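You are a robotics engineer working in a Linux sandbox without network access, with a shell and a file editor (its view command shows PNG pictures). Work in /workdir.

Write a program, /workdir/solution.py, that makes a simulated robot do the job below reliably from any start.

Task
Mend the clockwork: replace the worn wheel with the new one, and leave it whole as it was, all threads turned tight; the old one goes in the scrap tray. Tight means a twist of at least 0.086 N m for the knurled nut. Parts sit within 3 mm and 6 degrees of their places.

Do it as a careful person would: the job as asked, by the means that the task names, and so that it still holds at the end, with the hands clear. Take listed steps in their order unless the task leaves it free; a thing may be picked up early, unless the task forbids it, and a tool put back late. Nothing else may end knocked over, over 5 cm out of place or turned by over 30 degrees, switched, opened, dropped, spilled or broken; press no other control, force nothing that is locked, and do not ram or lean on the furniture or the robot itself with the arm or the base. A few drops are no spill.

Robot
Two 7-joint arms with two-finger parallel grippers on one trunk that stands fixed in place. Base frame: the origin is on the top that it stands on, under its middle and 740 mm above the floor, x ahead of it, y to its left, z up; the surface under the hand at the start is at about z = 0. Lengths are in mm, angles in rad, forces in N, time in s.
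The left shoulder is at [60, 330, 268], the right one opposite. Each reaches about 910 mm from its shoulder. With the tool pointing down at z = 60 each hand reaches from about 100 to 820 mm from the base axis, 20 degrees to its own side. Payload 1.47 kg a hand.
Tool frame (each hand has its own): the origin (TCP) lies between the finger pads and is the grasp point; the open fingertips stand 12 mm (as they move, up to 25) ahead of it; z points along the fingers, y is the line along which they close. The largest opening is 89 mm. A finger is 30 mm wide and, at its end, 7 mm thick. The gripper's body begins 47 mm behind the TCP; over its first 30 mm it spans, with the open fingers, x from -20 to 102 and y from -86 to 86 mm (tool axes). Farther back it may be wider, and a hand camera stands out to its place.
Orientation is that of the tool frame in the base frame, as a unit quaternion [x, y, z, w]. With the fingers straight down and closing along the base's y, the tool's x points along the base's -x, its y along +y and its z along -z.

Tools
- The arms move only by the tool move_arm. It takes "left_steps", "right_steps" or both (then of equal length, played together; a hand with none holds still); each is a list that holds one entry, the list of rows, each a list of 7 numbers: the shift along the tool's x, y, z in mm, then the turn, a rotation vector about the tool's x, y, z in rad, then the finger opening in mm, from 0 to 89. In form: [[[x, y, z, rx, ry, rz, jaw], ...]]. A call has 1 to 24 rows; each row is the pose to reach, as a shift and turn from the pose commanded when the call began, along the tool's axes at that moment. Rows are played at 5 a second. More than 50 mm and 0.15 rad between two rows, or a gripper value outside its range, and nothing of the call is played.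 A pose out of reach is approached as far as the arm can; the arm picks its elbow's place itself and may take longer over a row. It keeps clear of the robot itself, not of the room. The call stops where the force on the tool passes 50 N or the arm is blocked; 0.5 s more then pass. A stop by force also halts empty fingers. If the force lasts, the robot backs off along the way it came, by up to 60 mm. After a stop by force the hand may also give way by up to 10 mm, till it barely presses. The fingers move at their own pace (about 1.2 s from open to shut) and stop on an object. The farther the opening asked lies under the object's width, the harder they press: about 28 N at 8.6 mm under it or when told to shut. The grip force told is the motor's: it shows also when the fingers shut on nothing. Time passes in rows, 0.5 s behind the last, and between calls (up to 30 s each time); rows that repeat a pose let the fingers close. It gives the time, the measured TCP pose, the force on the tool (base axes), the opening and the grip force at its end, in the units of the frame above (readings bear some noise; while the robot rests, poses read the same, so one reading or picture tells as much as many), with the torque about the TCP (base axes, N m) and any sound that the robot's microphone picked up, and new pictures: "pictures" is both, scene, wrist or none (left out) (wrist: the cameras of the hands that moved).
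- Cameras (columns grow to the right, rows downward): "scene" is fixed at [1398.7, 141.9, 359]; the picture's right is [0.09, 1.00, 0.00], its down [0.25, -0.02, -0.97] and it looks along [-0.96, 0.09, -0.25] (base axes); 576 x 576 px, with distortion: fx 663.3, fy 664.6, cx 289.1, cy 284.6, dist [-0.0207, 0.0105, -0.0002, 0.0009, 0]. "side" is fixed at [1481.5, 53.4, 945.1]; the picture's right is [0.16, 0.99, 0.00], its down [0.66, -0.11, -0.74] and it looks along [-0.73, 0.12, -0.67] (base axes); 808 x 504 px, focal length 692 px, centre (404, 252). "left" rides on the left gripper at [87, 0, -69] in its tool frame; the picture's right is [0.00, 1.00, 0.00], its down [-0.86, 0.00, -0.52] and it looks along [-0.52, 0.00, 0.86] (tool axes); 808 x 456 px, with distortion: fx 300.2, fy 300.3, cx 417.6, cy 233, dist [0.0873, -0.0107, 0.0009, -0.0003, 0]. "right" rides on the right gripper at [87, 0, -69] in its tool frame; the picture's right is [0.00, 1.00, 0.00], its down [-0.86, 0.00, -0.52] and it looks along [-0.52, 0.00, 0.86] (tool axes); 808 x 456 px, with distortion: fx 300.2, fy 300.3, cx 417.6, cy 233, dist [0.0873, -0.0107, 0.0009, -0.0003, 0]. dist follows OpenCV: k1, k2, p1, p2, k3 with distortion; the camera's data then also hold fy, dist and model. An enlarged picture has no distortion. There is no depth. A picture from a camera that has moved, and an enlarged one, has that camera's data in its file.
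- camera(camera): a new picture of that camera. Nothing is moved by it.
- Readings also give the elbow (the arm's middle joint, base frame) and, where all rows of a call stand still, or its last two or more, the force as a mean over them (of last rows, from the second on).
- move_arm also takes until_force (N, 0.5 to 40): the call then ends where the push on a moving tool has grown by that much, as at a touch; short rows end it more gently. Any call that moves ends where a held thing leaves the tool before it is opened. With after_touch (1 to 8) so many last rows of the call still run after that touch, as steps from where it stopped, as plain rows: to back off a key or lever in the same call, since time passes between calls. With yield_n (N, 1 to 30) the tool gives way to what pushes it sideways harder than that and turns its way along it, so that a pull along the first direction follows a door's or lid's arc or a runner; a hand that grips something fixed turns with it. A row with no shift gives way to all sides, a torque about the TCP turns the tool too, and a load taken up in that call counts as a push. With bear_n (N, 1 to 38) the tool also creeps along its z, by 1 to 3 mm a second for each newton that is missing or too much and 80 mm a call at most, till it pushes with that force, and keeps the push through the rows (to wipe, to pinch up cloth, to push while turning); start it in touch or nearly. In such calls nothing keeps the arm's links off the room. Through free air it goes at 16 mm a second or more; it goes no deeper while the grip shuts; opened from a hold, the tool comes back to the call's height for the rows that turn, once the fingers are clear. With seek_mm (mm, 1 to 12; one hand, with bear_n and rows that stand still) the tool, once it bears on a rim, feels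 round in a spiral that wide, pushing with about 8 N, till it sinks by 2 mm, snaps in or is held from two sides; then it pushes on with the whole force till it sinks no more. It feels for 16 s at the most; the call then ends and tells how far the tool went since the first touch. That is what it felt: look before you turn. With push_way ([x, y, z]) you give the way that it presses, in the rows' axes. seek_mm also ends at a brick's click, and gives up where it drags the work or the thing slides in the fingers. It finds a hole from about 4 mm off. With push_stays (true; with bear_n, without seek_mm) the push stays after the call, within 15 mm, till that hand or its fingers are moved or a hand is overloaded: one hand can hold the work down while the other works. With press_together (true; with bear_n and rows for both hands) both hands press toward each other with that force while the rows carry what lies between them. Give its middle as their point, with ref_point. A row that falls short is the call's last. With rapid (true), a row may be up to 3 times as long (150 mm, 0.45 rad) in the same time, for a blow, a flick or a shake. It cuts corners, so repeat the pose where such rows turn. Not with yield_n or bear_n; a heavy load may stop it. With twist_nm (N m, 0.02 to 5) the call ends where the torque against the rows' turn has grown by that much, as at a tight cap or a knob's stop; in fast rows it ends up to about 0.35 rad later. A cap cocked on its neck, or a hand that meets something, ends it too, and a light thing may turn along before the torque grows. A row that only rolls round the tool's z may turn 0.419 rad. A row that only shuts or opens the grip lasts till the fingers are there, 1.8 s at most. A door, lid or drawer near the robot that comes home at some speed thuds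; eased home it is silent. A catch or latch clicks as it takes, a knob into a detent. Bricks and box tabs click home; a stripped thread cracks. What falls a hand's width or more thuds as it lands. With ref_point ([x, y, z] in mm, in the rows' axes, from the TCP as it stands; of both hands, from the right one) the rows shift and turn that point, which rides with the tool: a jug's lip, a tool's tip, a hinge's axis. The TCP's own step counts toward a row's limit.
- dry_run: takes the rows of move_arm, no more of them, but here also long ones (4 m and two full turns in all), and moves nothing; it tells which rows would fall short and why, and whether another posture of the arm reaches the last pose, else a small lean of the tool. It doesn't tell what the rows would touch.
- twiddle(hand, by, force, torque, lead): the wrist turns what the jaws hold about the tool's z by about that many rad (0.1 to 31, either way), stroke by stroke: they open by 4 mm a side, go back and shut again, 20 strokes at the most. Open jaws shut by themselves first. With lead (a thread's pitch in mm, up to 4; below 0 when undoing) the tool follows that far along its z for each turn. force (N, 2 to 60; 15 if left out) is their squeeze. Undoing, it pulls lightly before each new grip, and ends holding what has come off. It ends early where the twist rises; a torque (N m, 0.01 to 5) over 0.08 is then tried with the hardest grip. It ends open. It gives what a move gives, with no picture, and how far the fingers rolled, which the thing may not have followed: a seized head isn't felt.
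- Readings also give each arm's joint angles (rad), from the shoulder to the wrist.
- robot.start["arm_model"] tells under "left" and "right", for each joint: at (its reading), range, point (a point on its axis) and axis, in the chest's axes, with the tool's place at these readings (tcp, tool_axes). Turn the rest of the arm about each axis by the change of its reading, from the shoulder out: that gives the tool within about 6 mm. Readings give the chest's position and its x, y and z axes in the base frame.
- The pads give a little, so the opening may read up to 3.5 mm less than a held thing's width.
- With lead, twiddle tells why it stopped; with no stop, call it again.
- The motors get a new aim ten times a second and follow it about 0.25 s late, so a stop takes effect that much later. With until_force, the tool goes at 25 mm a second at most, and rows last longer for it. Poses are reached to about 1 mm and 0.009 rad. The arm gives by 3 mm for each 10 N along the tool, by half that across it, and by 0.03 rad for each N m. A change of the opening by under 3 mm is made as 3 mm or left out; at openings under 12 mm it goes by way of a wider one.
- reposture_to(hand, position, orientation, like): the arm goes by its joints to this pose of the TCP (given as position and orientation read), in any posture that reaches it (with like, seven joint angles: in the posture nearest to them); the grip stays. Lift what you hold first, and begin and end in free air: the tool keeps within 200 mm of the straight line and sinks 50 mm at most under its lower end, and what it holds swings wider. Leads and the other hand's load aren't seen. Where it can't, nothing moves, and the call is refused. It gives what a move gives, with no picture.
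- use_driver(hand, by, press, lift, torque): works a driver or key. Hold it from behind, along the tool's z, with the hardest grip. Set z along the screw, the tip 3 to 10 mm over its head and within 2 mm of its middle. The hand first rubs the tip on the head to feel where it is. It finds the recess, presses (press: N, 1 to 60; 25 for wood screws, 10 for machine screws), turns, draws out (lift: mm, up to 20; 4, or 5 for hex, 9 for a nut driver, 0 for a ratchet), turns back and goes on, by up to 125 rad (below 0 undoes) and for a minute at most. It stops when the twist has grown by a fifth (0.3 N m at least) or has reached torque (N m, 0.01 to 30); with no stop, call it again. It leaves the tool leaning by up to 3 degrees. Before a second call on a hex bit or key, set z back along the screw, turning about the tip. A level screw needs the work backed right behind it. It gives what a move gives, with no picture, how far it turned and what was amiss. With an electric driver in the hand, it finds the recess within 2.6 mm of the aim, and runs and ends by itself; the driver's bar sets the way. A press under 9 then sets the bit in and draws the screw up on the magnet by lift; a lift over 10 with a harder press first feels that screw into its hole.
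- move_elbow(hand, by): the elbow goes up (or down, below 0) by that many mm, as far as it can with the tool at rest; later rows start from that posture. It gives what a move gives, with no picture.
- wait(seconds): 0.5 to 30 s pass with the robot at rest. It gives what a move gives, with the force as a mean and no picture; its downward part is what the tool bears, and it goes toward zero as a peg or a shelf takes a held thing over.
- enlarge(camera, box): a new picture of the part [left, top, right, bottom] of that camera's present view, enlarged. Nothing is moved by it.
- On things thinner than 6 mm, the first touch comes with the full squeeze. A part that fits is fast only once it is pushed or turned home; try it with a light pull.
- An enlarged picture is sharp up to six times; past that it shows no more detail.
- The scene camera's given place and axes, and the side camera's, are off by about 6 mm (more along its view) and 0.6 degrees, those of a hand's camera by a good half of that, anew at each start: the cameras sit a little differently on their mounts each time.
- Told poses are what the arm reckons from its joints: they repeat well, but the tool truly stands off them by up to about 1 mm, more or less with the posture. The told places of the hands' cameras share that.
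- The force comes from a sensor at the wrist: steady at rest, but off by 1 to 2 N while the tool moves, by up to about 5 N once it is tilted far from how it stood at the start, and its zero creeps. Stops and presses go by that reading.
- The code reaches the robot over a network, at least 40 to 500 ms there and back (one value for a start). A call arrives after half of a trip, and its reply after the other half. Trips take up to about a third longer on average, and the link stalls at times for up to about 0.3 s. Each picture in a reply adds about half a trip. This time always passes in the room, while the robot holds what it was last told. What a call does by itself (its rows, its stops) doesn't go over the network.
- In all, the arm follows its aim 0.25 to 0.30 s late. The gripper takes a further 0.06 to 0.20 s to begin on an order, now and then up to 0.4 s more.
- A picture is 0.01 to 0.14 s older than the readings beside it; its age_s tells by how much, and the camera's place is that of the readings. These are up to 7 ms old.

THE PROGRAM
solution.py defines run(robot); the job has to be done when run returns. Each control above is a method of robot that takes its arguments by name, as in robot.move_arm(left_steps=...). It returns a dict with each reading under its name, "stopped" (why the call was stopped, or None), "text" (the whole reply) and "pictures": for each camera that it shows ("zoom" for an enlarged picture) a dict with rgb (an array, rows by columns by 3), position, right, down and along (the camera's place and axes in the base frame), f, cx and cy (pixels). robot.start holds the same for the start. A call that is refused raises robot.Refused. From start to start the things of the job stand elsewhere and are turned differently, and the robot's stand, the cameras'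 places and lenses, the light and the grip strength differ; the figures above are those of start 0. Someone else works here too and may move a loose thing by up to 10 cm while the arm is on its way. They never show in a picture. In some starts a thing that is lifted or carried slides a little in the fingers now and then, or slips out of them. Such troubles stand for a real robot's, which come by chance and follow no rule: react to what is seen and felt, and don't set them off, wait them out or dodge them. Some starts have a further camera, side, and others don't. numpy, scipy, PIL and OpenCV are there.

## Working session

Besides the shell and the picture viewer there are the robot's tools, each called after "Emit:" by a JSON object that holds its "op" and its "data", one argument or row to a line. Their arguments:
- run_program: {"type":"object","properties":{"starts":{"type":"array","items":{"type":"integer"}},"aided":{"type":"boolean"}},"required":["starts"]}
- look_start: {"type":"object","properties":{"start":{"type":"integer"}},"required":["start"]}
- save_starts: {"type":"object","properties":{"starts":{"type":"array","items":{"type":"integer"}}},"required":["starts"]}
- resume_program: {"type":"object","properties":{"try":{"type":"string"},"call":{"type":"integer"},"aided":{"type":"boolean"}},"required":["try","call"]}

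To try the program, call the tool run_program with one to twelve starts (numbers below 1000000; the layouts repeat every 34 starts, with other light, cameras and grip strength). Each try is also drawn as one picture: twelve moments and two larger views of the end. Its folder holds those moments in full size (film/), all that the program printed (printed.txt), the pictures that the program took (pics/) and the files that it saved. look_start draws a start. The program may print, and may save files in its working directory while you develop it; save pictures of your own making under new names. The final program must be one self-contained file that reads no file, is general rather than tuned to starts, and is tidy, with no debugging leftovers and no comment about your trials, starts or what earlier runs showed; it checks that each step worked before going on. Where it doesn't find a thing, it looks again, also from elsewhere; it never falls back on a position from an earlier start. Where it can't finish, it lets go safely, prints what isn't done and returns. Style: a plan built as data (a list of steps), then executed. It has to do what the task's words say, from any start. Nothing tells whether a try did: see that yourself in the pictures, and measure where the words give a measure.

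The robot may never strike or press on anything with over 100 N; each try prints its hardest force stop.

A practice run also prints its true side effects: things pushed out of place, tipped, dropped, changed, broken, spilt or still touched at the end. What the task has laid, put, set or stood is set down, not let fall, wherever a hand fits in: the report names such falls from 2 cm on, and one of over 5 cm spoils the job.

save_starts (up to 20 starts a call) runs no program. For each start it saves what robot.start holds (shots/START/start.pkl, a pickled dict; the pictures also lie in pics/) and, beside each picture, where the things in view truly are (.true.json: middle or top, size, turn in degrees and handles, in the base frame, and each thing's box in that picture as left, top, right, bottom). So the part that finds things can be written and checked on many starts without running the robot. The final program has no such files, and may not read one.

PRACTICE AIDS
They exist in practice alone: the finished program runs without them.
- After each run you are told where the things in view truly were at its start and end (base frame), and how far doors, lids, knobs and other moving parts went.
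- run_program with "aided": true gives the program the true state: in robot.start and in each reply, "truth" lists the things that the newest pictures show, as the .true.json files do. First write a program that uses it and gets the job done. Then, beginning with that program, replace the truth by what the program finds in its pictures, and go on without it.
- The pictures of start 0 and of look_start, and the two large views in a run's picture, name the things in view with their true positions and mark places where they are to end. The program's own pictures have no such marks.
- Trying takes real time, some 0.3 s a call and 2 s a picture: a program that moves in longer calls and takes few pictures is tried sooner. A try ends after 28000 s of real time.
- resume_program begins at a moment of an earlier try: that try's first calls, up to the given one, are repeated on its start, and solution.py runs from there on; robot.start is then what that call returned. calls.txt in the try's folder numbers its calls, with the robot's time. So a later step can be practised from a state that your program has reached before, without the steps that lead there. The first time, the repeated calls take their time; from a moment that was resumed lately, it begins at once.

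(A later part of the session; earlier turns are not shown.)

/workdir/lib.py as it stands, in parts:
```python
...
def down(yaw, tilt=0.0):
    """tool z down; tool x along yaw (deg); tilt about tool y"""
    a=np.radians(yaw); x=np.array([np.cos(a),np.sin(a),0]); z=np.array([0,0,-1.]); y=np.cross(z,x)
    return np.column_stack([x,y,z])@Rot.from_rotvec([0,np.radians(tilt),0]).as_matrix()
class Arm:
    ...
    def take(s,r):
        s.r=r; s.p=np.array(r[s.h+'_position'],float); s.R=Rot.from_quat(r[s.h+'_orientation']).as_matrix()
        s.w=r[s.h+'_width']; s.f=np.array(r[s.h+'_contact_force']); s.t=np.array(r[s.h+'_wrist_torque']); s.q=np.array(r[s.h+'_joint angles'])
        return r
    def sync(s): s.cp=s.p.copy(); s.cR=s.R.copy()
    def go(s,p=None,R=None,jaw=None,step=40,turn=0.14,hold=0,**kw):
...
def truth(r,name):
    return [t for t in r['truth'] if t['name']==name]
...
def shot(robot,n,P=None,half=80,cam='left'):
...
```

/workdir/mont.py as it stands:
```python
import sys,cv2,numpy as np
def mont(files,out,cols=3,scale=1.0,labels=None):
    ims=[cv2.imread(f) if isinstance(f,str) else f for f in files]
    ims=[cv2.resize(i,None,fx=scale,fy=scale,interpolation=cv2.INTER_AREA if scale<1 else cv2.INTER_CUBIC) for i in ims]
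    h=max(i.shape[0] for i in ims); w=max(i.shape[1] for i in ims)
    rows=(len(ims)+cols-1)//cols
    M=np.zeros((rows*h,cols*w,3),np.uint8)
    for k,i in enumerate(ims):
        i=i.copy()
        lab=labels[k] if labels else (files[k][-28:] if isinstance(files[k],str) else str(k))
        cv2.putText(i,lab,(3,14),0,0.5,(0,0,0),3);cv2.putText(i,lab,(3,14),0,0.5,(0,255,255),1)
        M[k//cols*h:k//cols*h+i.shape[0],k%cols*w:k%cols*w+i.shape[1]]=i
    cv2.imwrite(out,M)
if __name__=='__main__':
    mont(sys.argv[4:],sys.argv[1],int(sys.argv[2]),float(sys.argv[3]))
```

View /workdir/v/a.png

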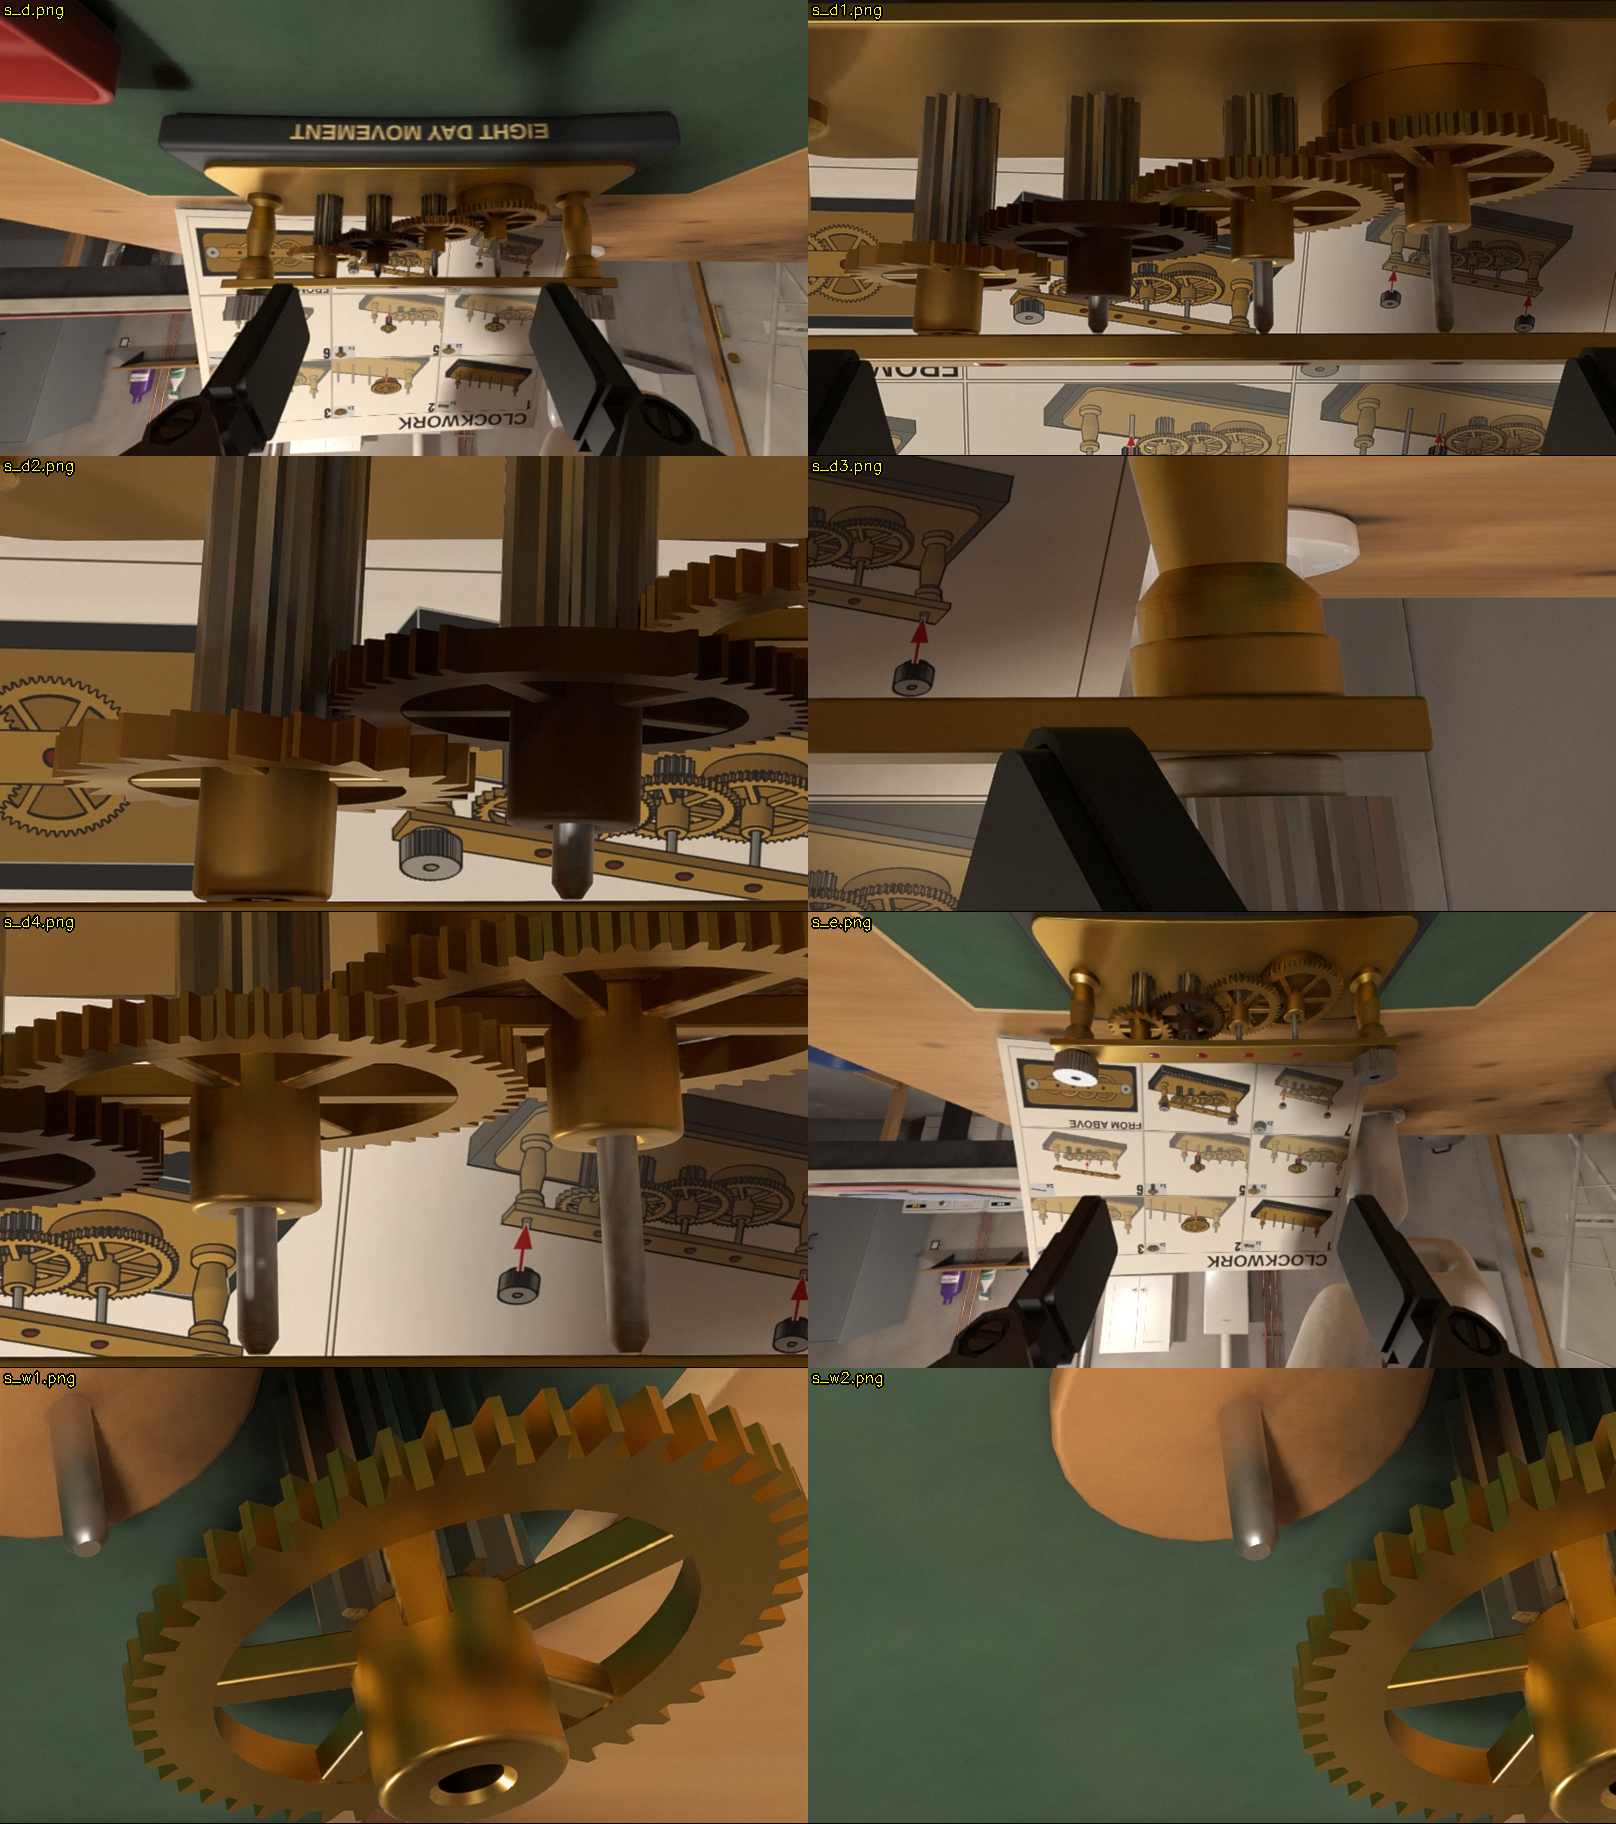

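View /workdir/v/b.png

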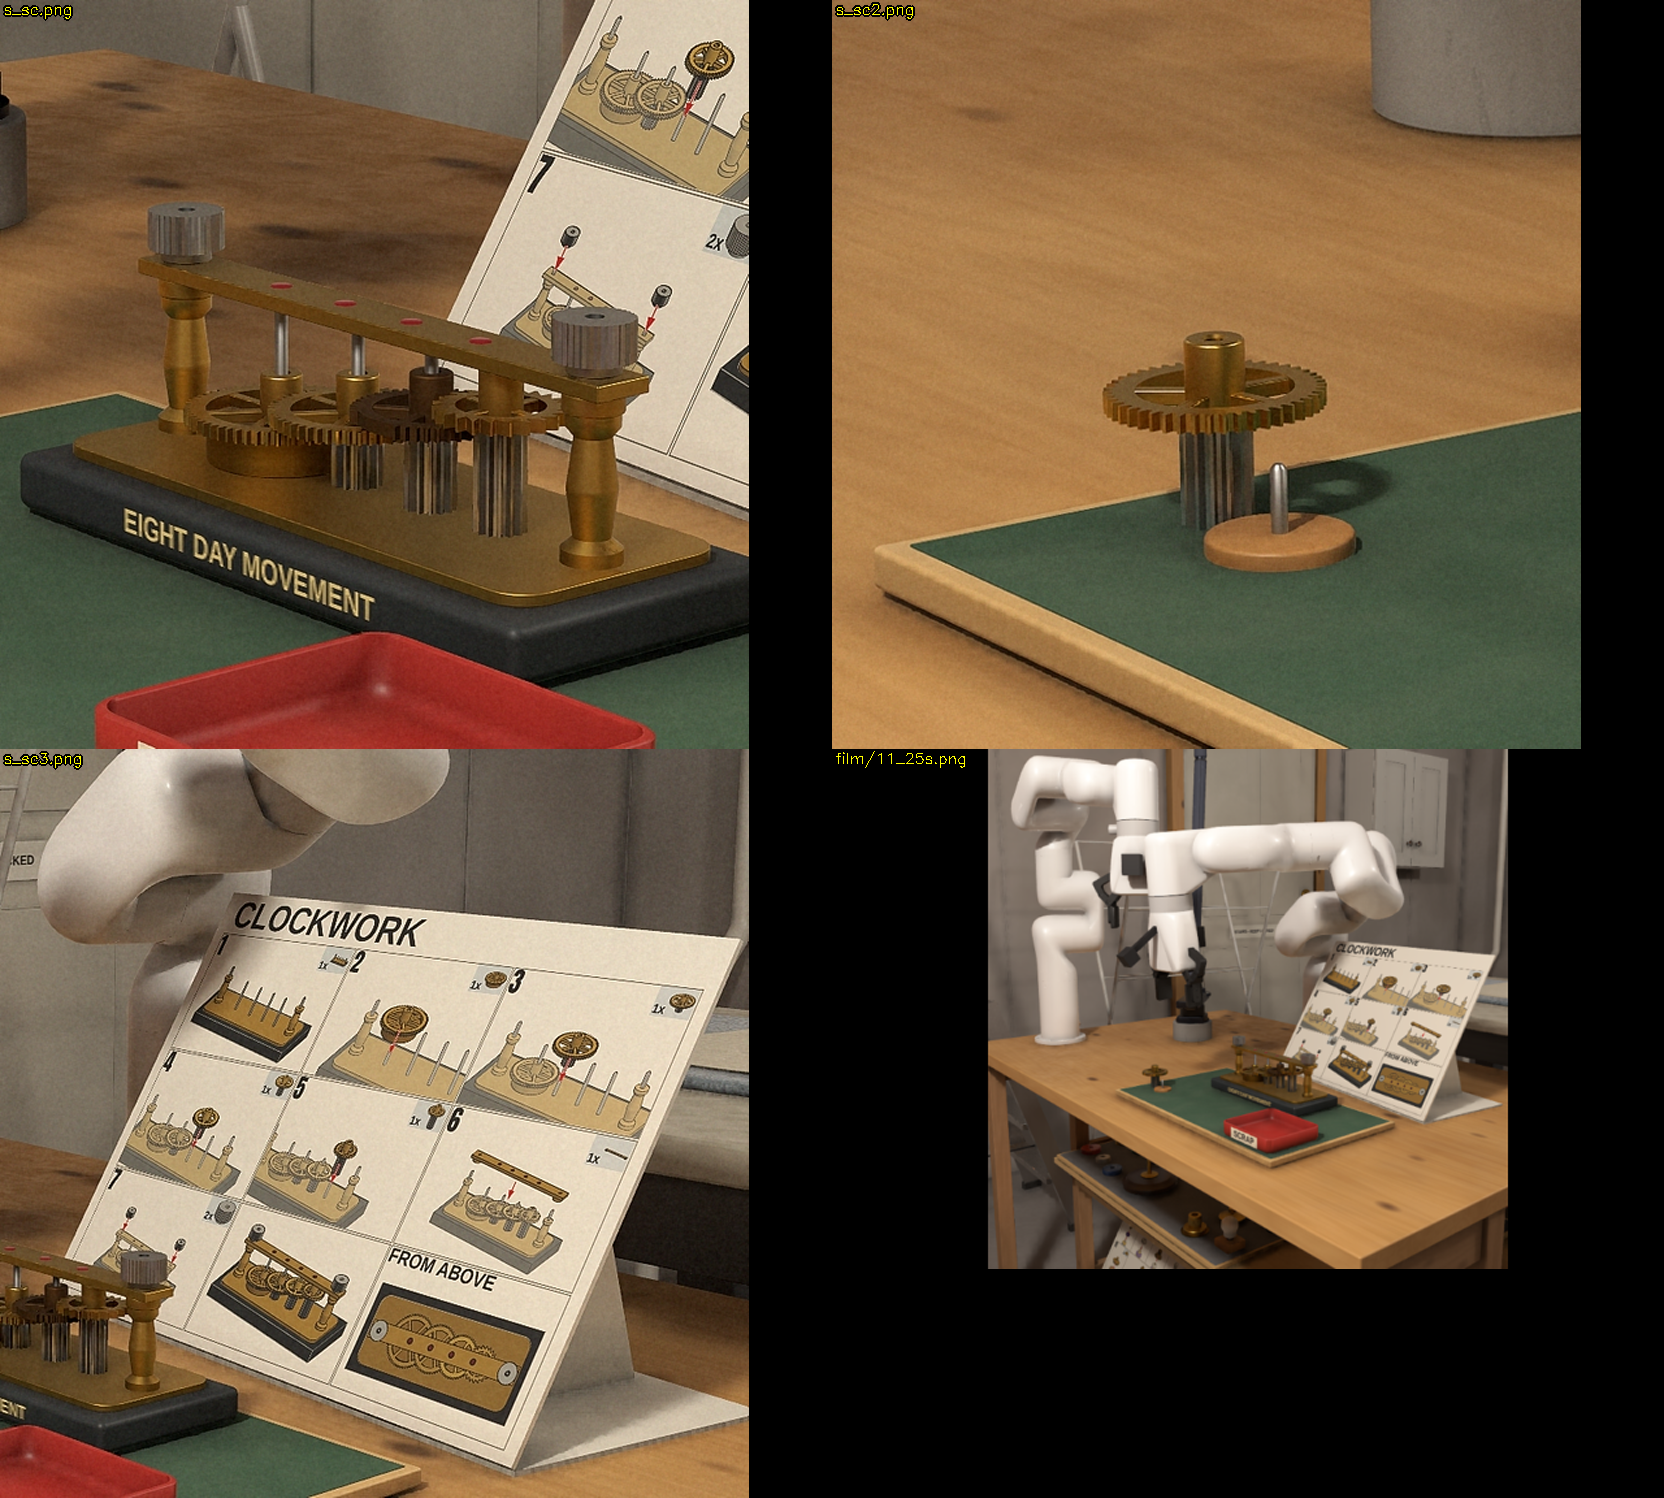

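```bash
cd /workdir; cat >> lib.py <<'E'
class Kin:
    def __init__(s,start,hand):
        m=start['arm_model'][hand]; s.at=np.array(m['at']); s.pt=np.array(m['point']); s.ax=np.array(m['axis']); s.tcp=np.array(m['tcp']); s.TA=np.array(m['tool_axes']).T
        s.C=np.array(start['chest axes']).T; s.c=np.array(start['chest position']); s.rng=np.array(m['range'])
    def fk(s,q):
        R=np.eye(3); t=np.zeros(3); pts=[]; axs=[]
        for a,p,d in zip(s.ax,s.pt,np.array(q)-s.at):
            pts.append(s.C@(R@p+t)+s.c); axs.append(s.C@R@a)
            Q=Rot.from_rotvec(a/np.linalg.norm(a)*d).as_matrix(); t=t+R@(p-Q@p); R=R@Q
        return s.C@(R@s.tcp+t)+s.c, s.C@R@s.TA, np.array(pts), np.array(axs)
    def ik(s,p,R,q0,free=(0,1,3,4,5,6)):
        q=np.array(q0,float); free=list(free)
        for _ in range(100):
            P,Q,pts,axs=s.fk(q)
            e=np.r_[(p-P)/300,Rot.from_matrix(R@Q.T).as_rotvec()]
            J=np.vstack([np.cross(axs,P-pts).T/300,axs.T])[:,free]
            d=J.T@np.linalg.solve(J@J.T+1e-3*np.eye(6),e); q[free]+=d*min(1,0.3/max(1e-9,abs(d).max()))
            if np.linalg.norm(e)<1e-4: break
        return q,np.linalg.norm(e)
E
cat > t.py <<'E'
from lib import *
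s=pickle.load(open('shots/4/start.pkl','rb'))
K=Kin(s,'left')
np.set_printoptions(precision=2,suppress=True)
print(K.fk(s['left_joint angles'])[:2])
print(K.fk([-0.827,0.632,1.328,1.796,-0.649,1.251,-0.101])[:3])
for p in ([534,244,330],[670,309,120],[363,214,120],[518,-35,50],[780,258,65],[740,200,65],[600,150,50]):
  for yaw in (45,-45,135):
    q,e=K.ik(np.array(p),down(yaw),[0,0.2,0,1.4,0,1.2,1])
    print(p,yaw,q,round(e,4),K.fk(q)[2][3])
for st in (32,22,23,46,13):
  for t in json.load(open(f'shots/{st}/pics/000_left.true.json'))['things']:
    if 'leaf' in t['name']: print(st,t)
E
python3 t.py; python3 mont.py v/a.png 2 1 shots/32/pics/000_{side,right}.png shots/22/pics/000_{side,right}.png shots/46/pics/000_{side,left}.png
```

```text
(array([395.62, 400.02, 338.7 ]), array([[-1., -0., -0.],
       [-0.,  1.,  0.],
       [ 0.,  0., -1.]]))
(array([576.33, 201.99, 199.29]), array([[ 0.71, -0.71, -0.  ],
       [-0.71, -0.71,  0.  ],
       [-0.  ,  0.  , -1.  ]]), array([[ 60.03, 330.11, 268.  ],
       [ 60.03, 330.11, 268.  ],
       [177.19, 457.55, 504.42],
       [221.64, 430.53, 497.04],
       [518.27, 249.5 , 446.42],
       [518.27, 249.5 , 446.42],
       [576.87, 201.74, 349.09]]))
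[534, 244, 330] 45 [ 0.18  0.01  0.    1.74 -0.    1.39  0.97] 0.0 [113.95 320.3  560.67]
[534, 244, 330] -45 [ 0.18  0.01  0.    1.74 -0.    1.39 -0.61] 0.0 [114.   320.31 560.66]
[534, 244, 330] 135 [ 0.18  0.01  0.    1.74 -0.    1.39  2.54] 0.0 [114.09 320.27 560.64]
[670, 309, 120] 45 [ 0.03  0.58  0.    1.56 -0.    1.    0.82] 0.0 [263.53 323.06 485.25]
[670, 309, 120] -45 [ 0.03  0.58  0.    1.56 -0.    1.   -0.75] 0.0 [263.58 323.1  485.21]
[670, 309, 120] 135 [ 0.03  0.58  0.    1.56 -0.    1.    2.39] 0.0001 [263.63 323.03 485.16]
[363, 214, 120] 45 [ 0.37 -0.32  0.    2.71 -0.    0.76  1.15] 0.0 [ 19.73 345.55 562.61]
[363, 214, 120] -45 [ 0.37 -0.32  0.    2.71 -0.    0.76 -0.42] 0.0 [ 19.74 345.53 562.61]
[363, 214, 120] 135 [ 0.37 -0.32  0.    2.71 -0.    0.76  2.72] 0.0 [ 19.88 345.5  562.64]
[518, -35, 50] 45 [ 0.67  0.6   0.    1.74 -0.    0.8   1.46] 0.0 [223.96 199.39 479.42]
[518, -35, 50] -45 [ 0.67  0.6   0.    1.74 -0.    0.8  -0.11] 0.0 [223.97 199.44 479.44]
[518, -35, 50] 135 [ 0.67  0.6   0.    1.74 -0.    0.8   3.03] 0.0 [224.03 199.34 479.34]
[780, 258, 65] 45 [ 0.1   1.31  0.    0.42 -0.    1.41  0.89] 0.0001 [355.37 300.51 291.65]
[780, 258, 65] -45 [ 0.1   1.33  0.    0.4  -0.    1.42 -0.69] 0.0001 [355.63 300.54 288.27]
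[780, 258, 65] 135 [ 0.1   1.33  0.    0.4  -0.    1.42  2.46] 0.0003 [355.63 300.47 288.09]
[740, 200, 65] 45 [ 0.19  0.98  0.    1.02 -0.    1.13  0.97] 0.0 [328.25 278.77 386.67]
[740, 200, 65] -45 [ 0.19  0.98  0.    1.02 -0.    1.13 -0.6 ] 0.0 [328.29 278.82 386.61]
[740, 200, 65] 135 [ 0.19  0.98  0.    1.02 -0.    1.13  2.55] 0.0001 [328.34 278.74 386.46]
[600, 150, 50] 45 [ 0.32  0.56  0.    1.82 -0.    0.77  1.11] 0.0 [249.11 267.02 489.2 ]
[600, 150, 50] -45 [ 0.32  0.56  0.    1.82 -0.    0.77 -0.46] 0.0 [249.14 267.06 489.18]
[600, 150, 50] 135 [ 0.32  0.56  0.    1.82 -0.    0.77  2.68] 0.0 [249.2  266.99 489.12]
32 {'name': 'clock leaflet', 'centre': [404.0, 444.0, 82.0], 'size': [420.0, 193.0, 265.0], 'yaw': 51.0, 'tilt': 99, 'foot_top_z': [-40.0, 204.0], 'box': [-30, -22, 569, 404]}
22 {'name': 'clock leaflet', 'centre': [330.0, 376.0, 133.0], 'size': [420.0, 193.0, 265.0], 'yaw': 45.0, 'tilt': 0, 'foot_top_z': [0.0, 265.0], 'box': [7, -20, 492, 351]}
23 {'name': 'clock leaflet', 'centre': [308.0, 328.0, 133.0], 'size': [420.0, 193.0, 265.0], 'yaw': 40.0, 'tilt': 0, 'foot_top_z': [0.0, 265.0], 'box': [202, -7, 608, 296]}
46 {'name': 'clock leaflet', 'centre': [512.0, 414.0, 133.0], 'size': [420.0, 193.0, 265.0], 'yaw': 47.0, 'tilt': 0, 'foot_top_z': [0.0, 265.0], 'box': [-37, -22, 581, 478]}
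13 {'name': 'clock leaflet', 'centre': [382.0, 456.0, 133.0], 'size': [420.0, 193.0, 265.0], 'yaw': 58.0, 'tilt': 0, 'foot_top_z': [0.0, 265.0], 'box': [134, -14, 749, 350]}
```

View /workdir/v/a.png

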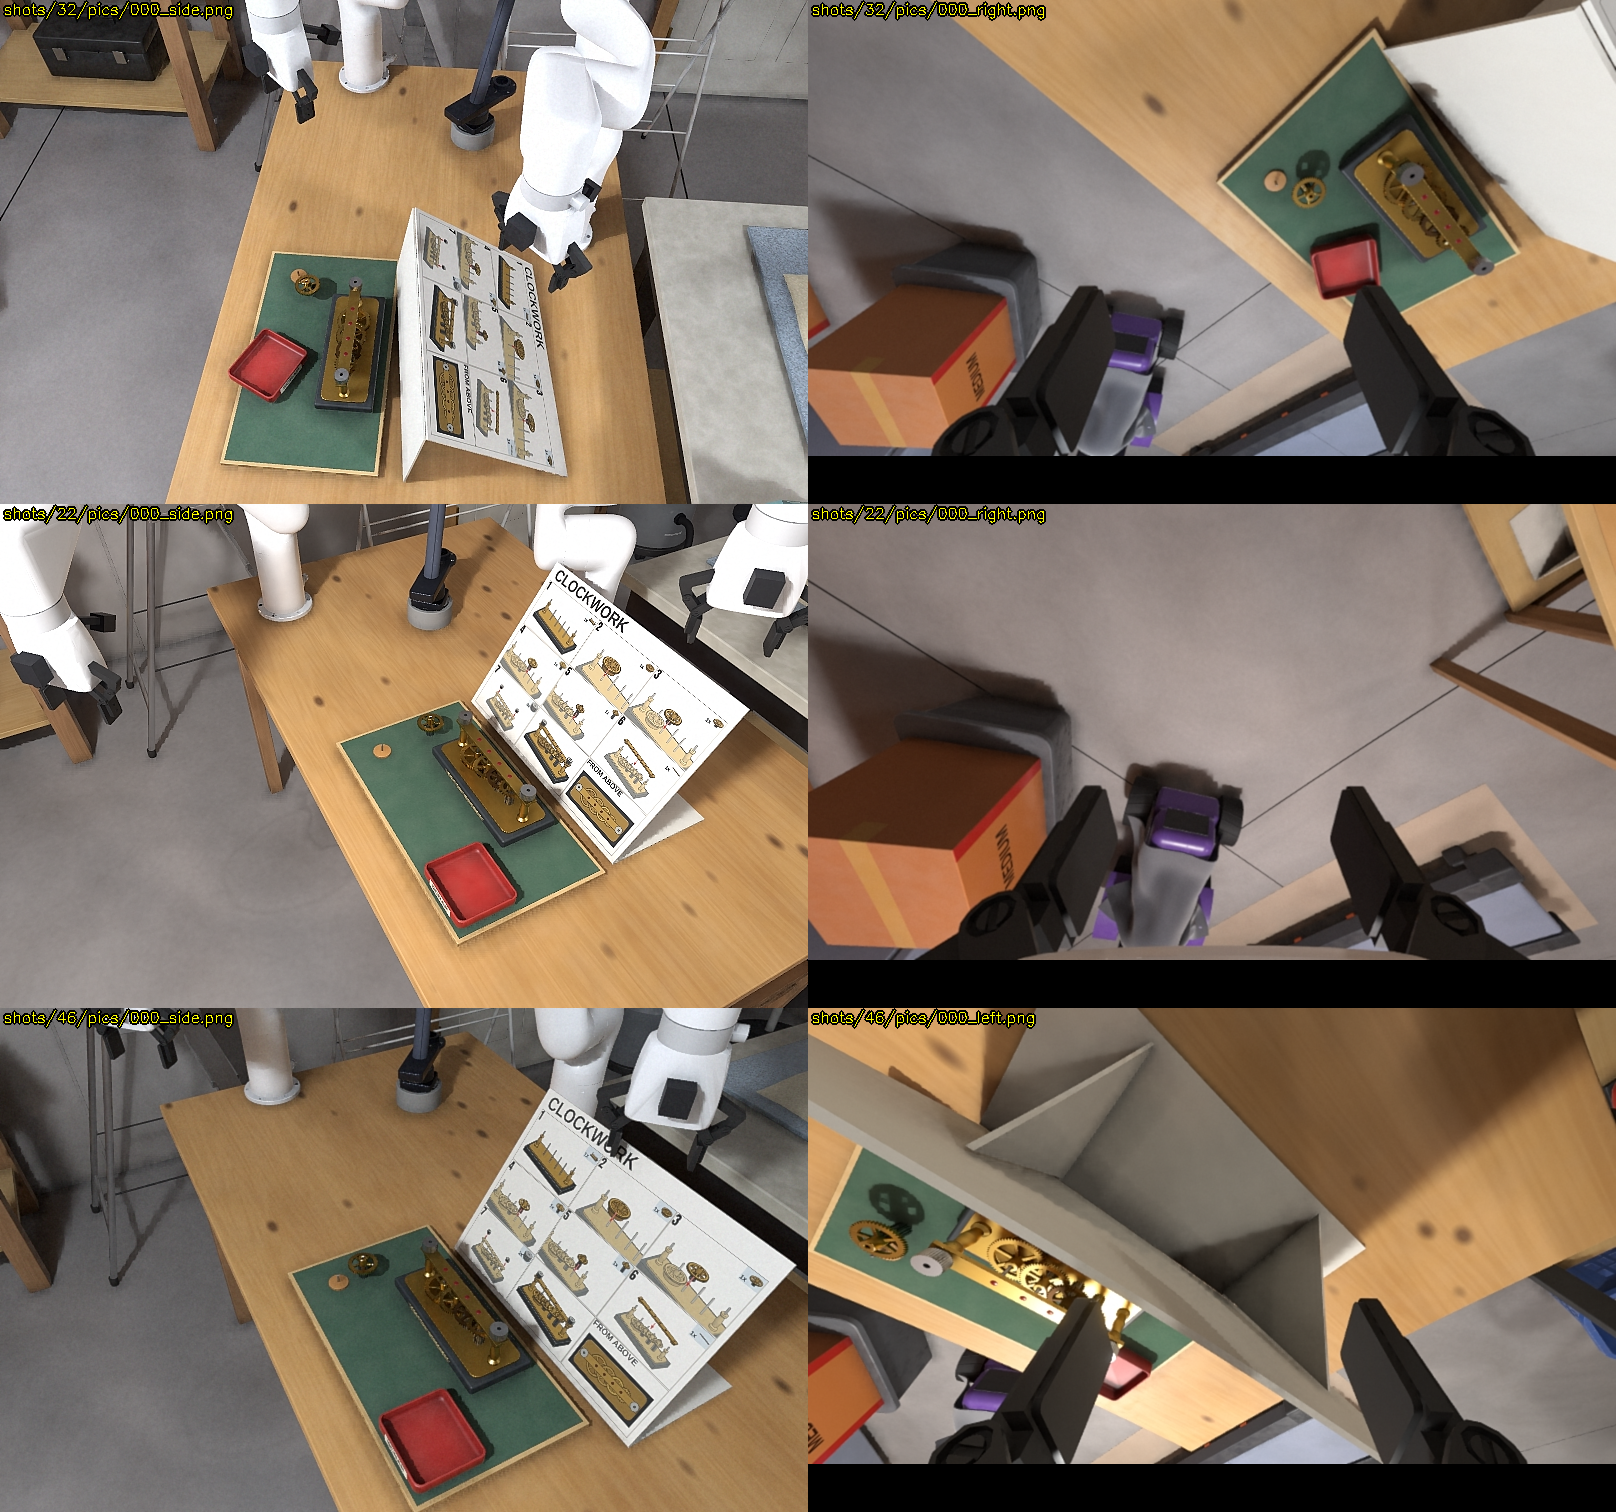

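```bash
cd /workdir; cat > ex1.py <<'E'
def quat(R): return [float(x) for x in Rot.from_matrix(R).as_quat()]
def run(robot):
    np.set_printoptions(precision=2,suppress=True,linewidth=200)
    A=Arm(robot); B=Arm(robot,'right'); K=Kin(robot.start,'left')
    c=np.array([534,244,0.]); u=np.array([.7071,.7071,0]); v=np.array([-.7071,.7071,0])
    B.go([400,-330,360]); B.st('right')
    A.go([*A.p[:2],360]); A.st()
    p=c-60*v+[0,0,340]; R=down(45)
    q,e=K.ik(p,R,[0,0.2,0,1.4,0,1.2,1])
    r=A.take(robot.reposture_to(hand='left',position=p.tolist(),orientation=quat(R),like=q.tolist())); A.sync(); A.st(); print(r['text'])
    # touch the board with the fingers at several openings
    for w in (12,24,45,88):
        A.go(c-130*v-40*u+[0,0,45],down(45),jaw=w,hold=3); A.st('above')
        r=A.go(c-130*v-40*u+[0,0,15],step=3,until_force=3); A.st('touch %d'%w); print(r['text'].split('\n')[0])
        A.go(c-130*v-40*u+[0,0,45])
    A.go(c-130*v-40*u+[0,0,160],jaw=36)
    n=c-92*u
    A.go(n+[0,0,160]); A.st()
    A.go(n+[0,0,119],hold=2); A.st()
    shot(robot,'n0')
    A.go(jaw=20,hold=3); A.st('grip')
    shot(robot,'n1')
    A.go(jaw=34,hold=3); A.st('open')
    A.go(R=down(0),turn=.4,hold=1); A.st()
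    r=A.take(robot.twiddle(hand='left',by=-6.3,force=20,lead=-1.0)); A.sync(); print(r['text'])
    shot(robot,'n2'); shot(robot,'sc',n+[0,0,100],48,'scene'); print(truth(robot.camera(camera='scene'),'knurled nut'))
    r=A.take(robot.twiddle(hand='left',by=-20,force=20,lead=-1.0)); A.sync(); print(r['text'])
    shot(robot,'n3'); shot(robot,'sc2',n+[0,0,100],48,'scene'); print(truth(robot.camera(camera='scene'),'knurled nut'))
E
cat lib.py ex1.py > solution.py
```

```text
(no output)
```

Emit:
{"op": "run_program", "data": {
  "starts": [4],
  "aided": true
}}

```text
start 4: the program ran to its end; ended at 139 s after 33 calls; force stops 0; side effects: none; picture: runs/006_start4/film.png
truly, at the start (base frame, mm): barrel wheel middle [502.0, 212.0, 50.0], turned 45.0 degrees; six spoke wheel middle [527.0, 238.0, 53.0], turned 45.0 degrees; escape wheel middle [572.0, 282.0, 60.0], turned 45.0 degrees; new wheel middle [489.0, 24.0, 33.0], turned -156.0 degrees; movement bridge middle [534.0, 244.0, 85.0], turned 45.0 degrees; knurled nut middle [469.0, 179.0, 98.0], turned 45.0 degrees; knurled nut middle [599.0, 309.0, 98.0], turned 45.0 degrees; worn wheel middle [551.0, 261.0, 57.0], turned 45.0 degrees; scrap tray top [732.0, 258.0, 16.0], turned 45.0 degrees; clock leaflet middle [393.0, 441.0, 133.0], turned 38.0 degrees; clockwork middle [534.0, 244.0, 55.0], turned 45.0 degrees; green project board middle [576.0, 202.0, 16.0], turned 45.0 degrees
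truly, at the end (base frame, mm): barrel wheel middle [502.0, 212.0, 50.0], turned 45.0 degrees; six spoke wheel middle [527.0, 238.0, 53.0], turned 45.0 degrees; escape wheel middle [572.0, 282.0, 60.0], turned 45.0 degrees; new wheel middle [489.0, 24.0, 33.0], turned -156.0 degrees; movement bridge middle [534.0, 244.0, 85.0], turned 45.0 degrees; knurled nut middle [469.0, 179.0, 101.0], turned 175.0 degrees; knurled nut middle [599.0, 309.0, 98.0], turned 45.0 degrees; worn wheel middle [551.0, 261.0, 57.0], turned 45.0 degrees; scrap tray top [732.0, 258.0, 16.0], turned 45.0 degrees; clockwork middle [534.0, 244.0, 55.0], turned 45.0 degrees; green project board middle [576.0, 202.0, 16.0], turned 45.0 degrees; clock leaflet middle [393.0, 441.0, 133.0], turned 38.0 degrees; scrap tray middle [732.0, 258.0, 23.0], turned 45.0 degrees; small globe bulb middle [457.0, 158.0, -286.0], turned 45.0 degrees; amber lamp shade middle [371.0, 248.0, -279.0], turned 45.0 degrees; bulb holder middle [403.0, 78.0, -300.0], turned 45.0 degrees
0.7] w 33.7 gf 0.1 F [-0.4  0.3  0.1] T [-0.05 -0.06  0.01] q [ 0.3   0.05  0.05  2.33 -0.01  0.76  1.14] stop None
 t 36.5 p [468.9 180.  119. ] err [-0.   1.1  0. ] w 33.7 gf 0.1 F [-0.2  0.   0.1] T [ 0.   -0.03  0.  ] q [ 0.28  0.04  0.07  2.33 -0.01  0.77  0.35] stop None
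clock: 72.1
left_position: [467.7, 178.9, 119.7]
left_orientation: [1.0, 0.004, 0.002, 0.0]
left_contact_force: [-0.2, 0.1, 0.1]
left_mean force: [-0.15, 0.08, -0.06]
left_wrist_torque: [-0.02, -0.03, 0.0]
left_width: 35.6
left_finger_force: 0.1
left_joint angles: [0.243, 0.04, 0.115, 2.334, -0.009, 0.764, 0.368]
left_elbow: [121.0, 309.0, 559.2]
right_position: [399.4, -330.0, 360.2]
right_orientation: [0.0, 1.0, -0.001, 0.001]
right_contact_force: [0.1, 0.1, 0.1]
right_mean force: [0.3, 0.17, -0.06]
right_wrist_torque: [-0.01, 0.01, 0.01]
right_width: 88.9
right_finger_force: 0.0
right_joint angles: [0.281, -0.476, -0.209, 2.103, -0.098, 1.504, -3.04]
right_elbow: [-22.0, -364.8, 552.1]
chest position: [0.1, 0.1, 268.0]
chest axes: [[1.0, 0.0, 0.0], [0.0, 1.0, 0.0], [0.0, 0.0, 1.0]]
fingers rolled: -6.301
strokes: 4
[{'name': 'knurled nut', 'centre': [469.0, 179.0, 99.0], 'size': [24.0, 24.0, 16.0], 'yaw': 46.0, 'tilt': 0, 'foot_top_z': [91.0, 107.0]}, {'name': 'knurled nut', 'centre': [599.0, 309.0, 98.0], 'size': [24.0, 24.0, 16.0], 'yaw': 45.0, 'tilt': 0, 'foot_top_z': [90.0, 106.0]}]
clock: 138.3
left_position: [468.3, 178.8, 121.4]
left_orientation: [0.417, 0.909, 0.0, -0.007]
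left_contact_force: [0.0, 0.4, 0.0]
left_mean force: [0.05, 0.24, -0.09]
left_wrist_torque: [-0.05, 0.0, -0.01]
left_width: 35.6
left_finger_force: 0.2
left_joint angles: [0.255, 0.049, 0.101, 2.314, -0.009, 0.792, 2.642]
left_elbow: [122.9, 307.9, 558.0]
right_position: [399.5, -330.0, 360.2]
right_orientation: [0.0, 1.0, -0.001, 0.001]
right_contact_force: [0.1, 0.1, -0.3]
right_mean force: [0.23, 0.18, -0.19]
right_wrist_torque: [-0.02, 0.02, 0.01]
right_width: 88.9
right_finger_force: 0.0
right_joint angles: [0.281, -0.476, -0.209, 2.103, -0.098, 1.504, -3.04]
right_elbow: [-22.0, -364.8, 552.1]
chest position: [0.1, 0.1, 268.0]
chest axes: [[1.0, 0.0, 0.0], [0.0, 1.0, 0.0], [0.0, 0.0, 1.0]]
fingers rolled: -14.835
strokes: 6
[{'name': 'knurled nut', 'centre': [469.0, 179.0, 101.0], 'size': [24.0, 24.0, 16.0], 'yaw': 175.0, 'tilt': 0, 'foot_top_z': [93.0, 109.0]}, {'name': 'knurled nut', 'centre': [599.0, 309.0, 98.0], 'size': [24.0, 24.0, 16.0], 'yaw': 45.0, 'tilt': 0, 'foot_top_z': [90.0, 106.0]}]
```

```bash
cd /workdir/runs/006_start4; grep -E "^(above|touch|grip|open|right t| t |stopped|clock)" printed.txt | cut -c1-330; cat calls.txt | tr '\n' ';'; python3 ../../mont.py ../../v/a.png 2 0.9 s_n0.png s_n1.png s_n2.png s_n3.png s_sc.png s_sc2.png
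```

```text
right t 2.5 p [ 399.4 -330.9  360.3] err [-0.6 -0.9  0.3] w 88.9 gf 0.1 F [0.  0.  0.4] T [-0.01 -0.01  0.  ] q [ 0.28 -0.48 -0.21  2.1  -0.1   1.5  -3.04] stop None
 t 3.4 p [395.4 399.7 360.1] err [-0.3 -0.4  0.1] w 88.9 gf 0.1 F [0.1 0.  0.1] T [ 0.02  0.01 -0.01] q [-0.86 -0.53  0.48  2.09  0.23  1.53  2.69] stop None
 t 6.3 p [577.  201.5 340.5] err [0. 0. 0.] w 88.9 gf 0.1 F [-0.2  0.   0.2] T [ 0.   -0.03  0.  ] q [ 0.22  0.19  0.03  1.48 -0.01  1.46  1.03] stop None
clock: 6.3
above t 9.2 p [596.6 123.3  44. ] err [-1.  -0.5 -1. ] w 12.1 gf 0.0 F [0.1 0.1 0.3] T [-0.01  0.02 -0.01] q [ 0.32  0.58  0.05  1.79 -0.04  0.77  1.18] stop None
touch 12 t 10.8 p [596.9 123.3  37. ] err [0. 0. 0.] w 11.7 gf 0.1 F [-0.5  0.6  1. ] T [-0.05  0.    0.  ] q [ 0.32  0.6   0.05  1.79 -0.04  0.76  1.18] stop stopped in row 4 (left hand): the force on the tool changed by as much as was asked; the commanded pose now lies on the row's line, as far along as the tool got
clock: 10.8
above t 13.2 p [597.4 123.8  44.9] err [-0.2  0.  -0.1] w 24.0 gf 0.1 F [-0.1  0.   0.2] T [ 0.01 -0.01  0.  ] q [ 0.32  0.58  0.05  1.78 -0.04  0.77  1.18] stop None
touch 24 t 14.8 p [597.3 123.7  37. ] err [0. 0. 0.] w 23.5 gf 0.1 F [-0.7  0.3  1.1] T [-0.01  0.    0.  ] q [ 0.32  0.6   0.05  1.78 -0.04  0.76  1.18] stop stopped in row 5 (left hand): the force on the tool changed by as much as was asked; the commanded pose now lies on the row's line, as far along as the tool got
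clock: 14.8
above t 17.2 p [598.  123.9  44.8] err [ 0.4  0.1 -0.2] w 44.9 gf 0.0 F [-0.2  0.1  0.1] T [-0.01 -0.02  0.  ] q [ 0.32  0.59  0.05  1.78 -0.04  0.78  1.18] stop None
touch 45 t 19.0 p [598.2 123.9  35.4] err [0. 0. 0.] w 44.9 gf 0.0 F [-0.4 -0.3  0.8] T [ 0.04 -0.02  0.  ] q [ 0.32  0.61  0.05  1.78 -0.04  0.76  1.18] stop stopped in row 6 (left hand): the force on the tool changed by as much as was asked; the commanded pose now lies on the row's line, as far along as the tool got
clock: 19.0
above t 21.4 p [596.8 124.1  44.4] err [-0.8  0.3 -0.6] w 88.0 gf 0.0 F [-0.1  0.   0.2] T [-0.01 -0.01  0.  ] q [ 0.33  0.58  0.05  1.79 -0.04  0.77  1.18] stop None
touch 88 t 23.9 p [597.4 123.3  24.3] err [0. 0. 0.] w 88.4 gf 0.2 F [-0.1 -0.3  1.3] T [0.04 0.06 0.01] q [ 0.33  0.62  0.04  1.79 -0.04  0.73  1.18] stop stopped in row 9 (left hand): the force on the tool changed by as much as was asked; the commanded pose now lies on the row's line, as far along as the tool got
clock: 23.9
 t 28.4 p [469.4 179.5 160.3] err [0.5 0.6 0.3] w 35.6 gf 0.1 F [-0.1  0.1  0.2] T [-0.02 -0.02 -0.01] q [ 0.3  -0.03  0.05  2.28 -0.    0.89  1.14] stop None
 t 29.9 p [469.2 179.4 119.3] err [0.3 0.5 0.3] w 35.6 gf 0.0 F [-0.1  0.   0. ] T [ 0.   -0.02  0.  ] q [ 0.3   0.04  0.05  2.33 -0.01  0.77  1.14] stop None
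grip t 33.1 p [468.9 179.7 119.4] err [-0.   0.8  0.4] w 23.5 gf 17.3 F [ 0.  -0.1  0.3] T [ 0.01 -0.01 -0.01] q [ 0.3   0.04  0.05  2.33 -0.01  0.77  1.14] stop None
open t 35.2 p [469.  179.7 118.3] err [ 0.1  0.8 -0.7] w 33.7 gf 0.1 F [-0.4  0.3  0.1] T [-0.05 -0.06  0.01] q [ 0.3   0.05  0.05  2.33 -0.01  0.76  1.14] stop None
 t 36.5 p [468.9 180.  119. ] err [-0.   1.1  0. ] w 33.7 gf 0.1 F [-0.2  0.   0.1] T [ 0.   -0.03  0.  ] q [ 0.28  0.04  0.07  2.33 -0.01  0.77  0.35] stop None
clock: 72.1
clock: 138.3
1 2.5 s move_arm;2 3.4 s move_arm;3 6.3 s reposture_to;4 9.2 s move_arm;5 10.8 s move_arm;6 11.7 s move_arm;7 13.2 s move_arm;8 14.8 s move_arm;9 15.7 s move_arm;10 17.2 s move_arm;11 19.0 s move_arm;12 19.9 s move_arm;13 21.4 s move_arm;14 23.9 s move_arm;15 24.9 s move_arm;16 26.1 s move_arm;17 28.4 s move_arm;18 29.9 s move_arm;19 30.1 s camera;20 33.1 s move_arm;21 33.2 s camera;22 35.2 s move_arm;23 36.5 s move_arm;24 72.1 s twiddle;25 72.3 s camera;26 72.5 s camera;27 72.8 s enlarge;28 73.0 s camera;29 138.3 s twiddle;30 138.4 s camera;31 138.7 s camera;32 138.9 s enlarge;33 139.2 s camera;
```

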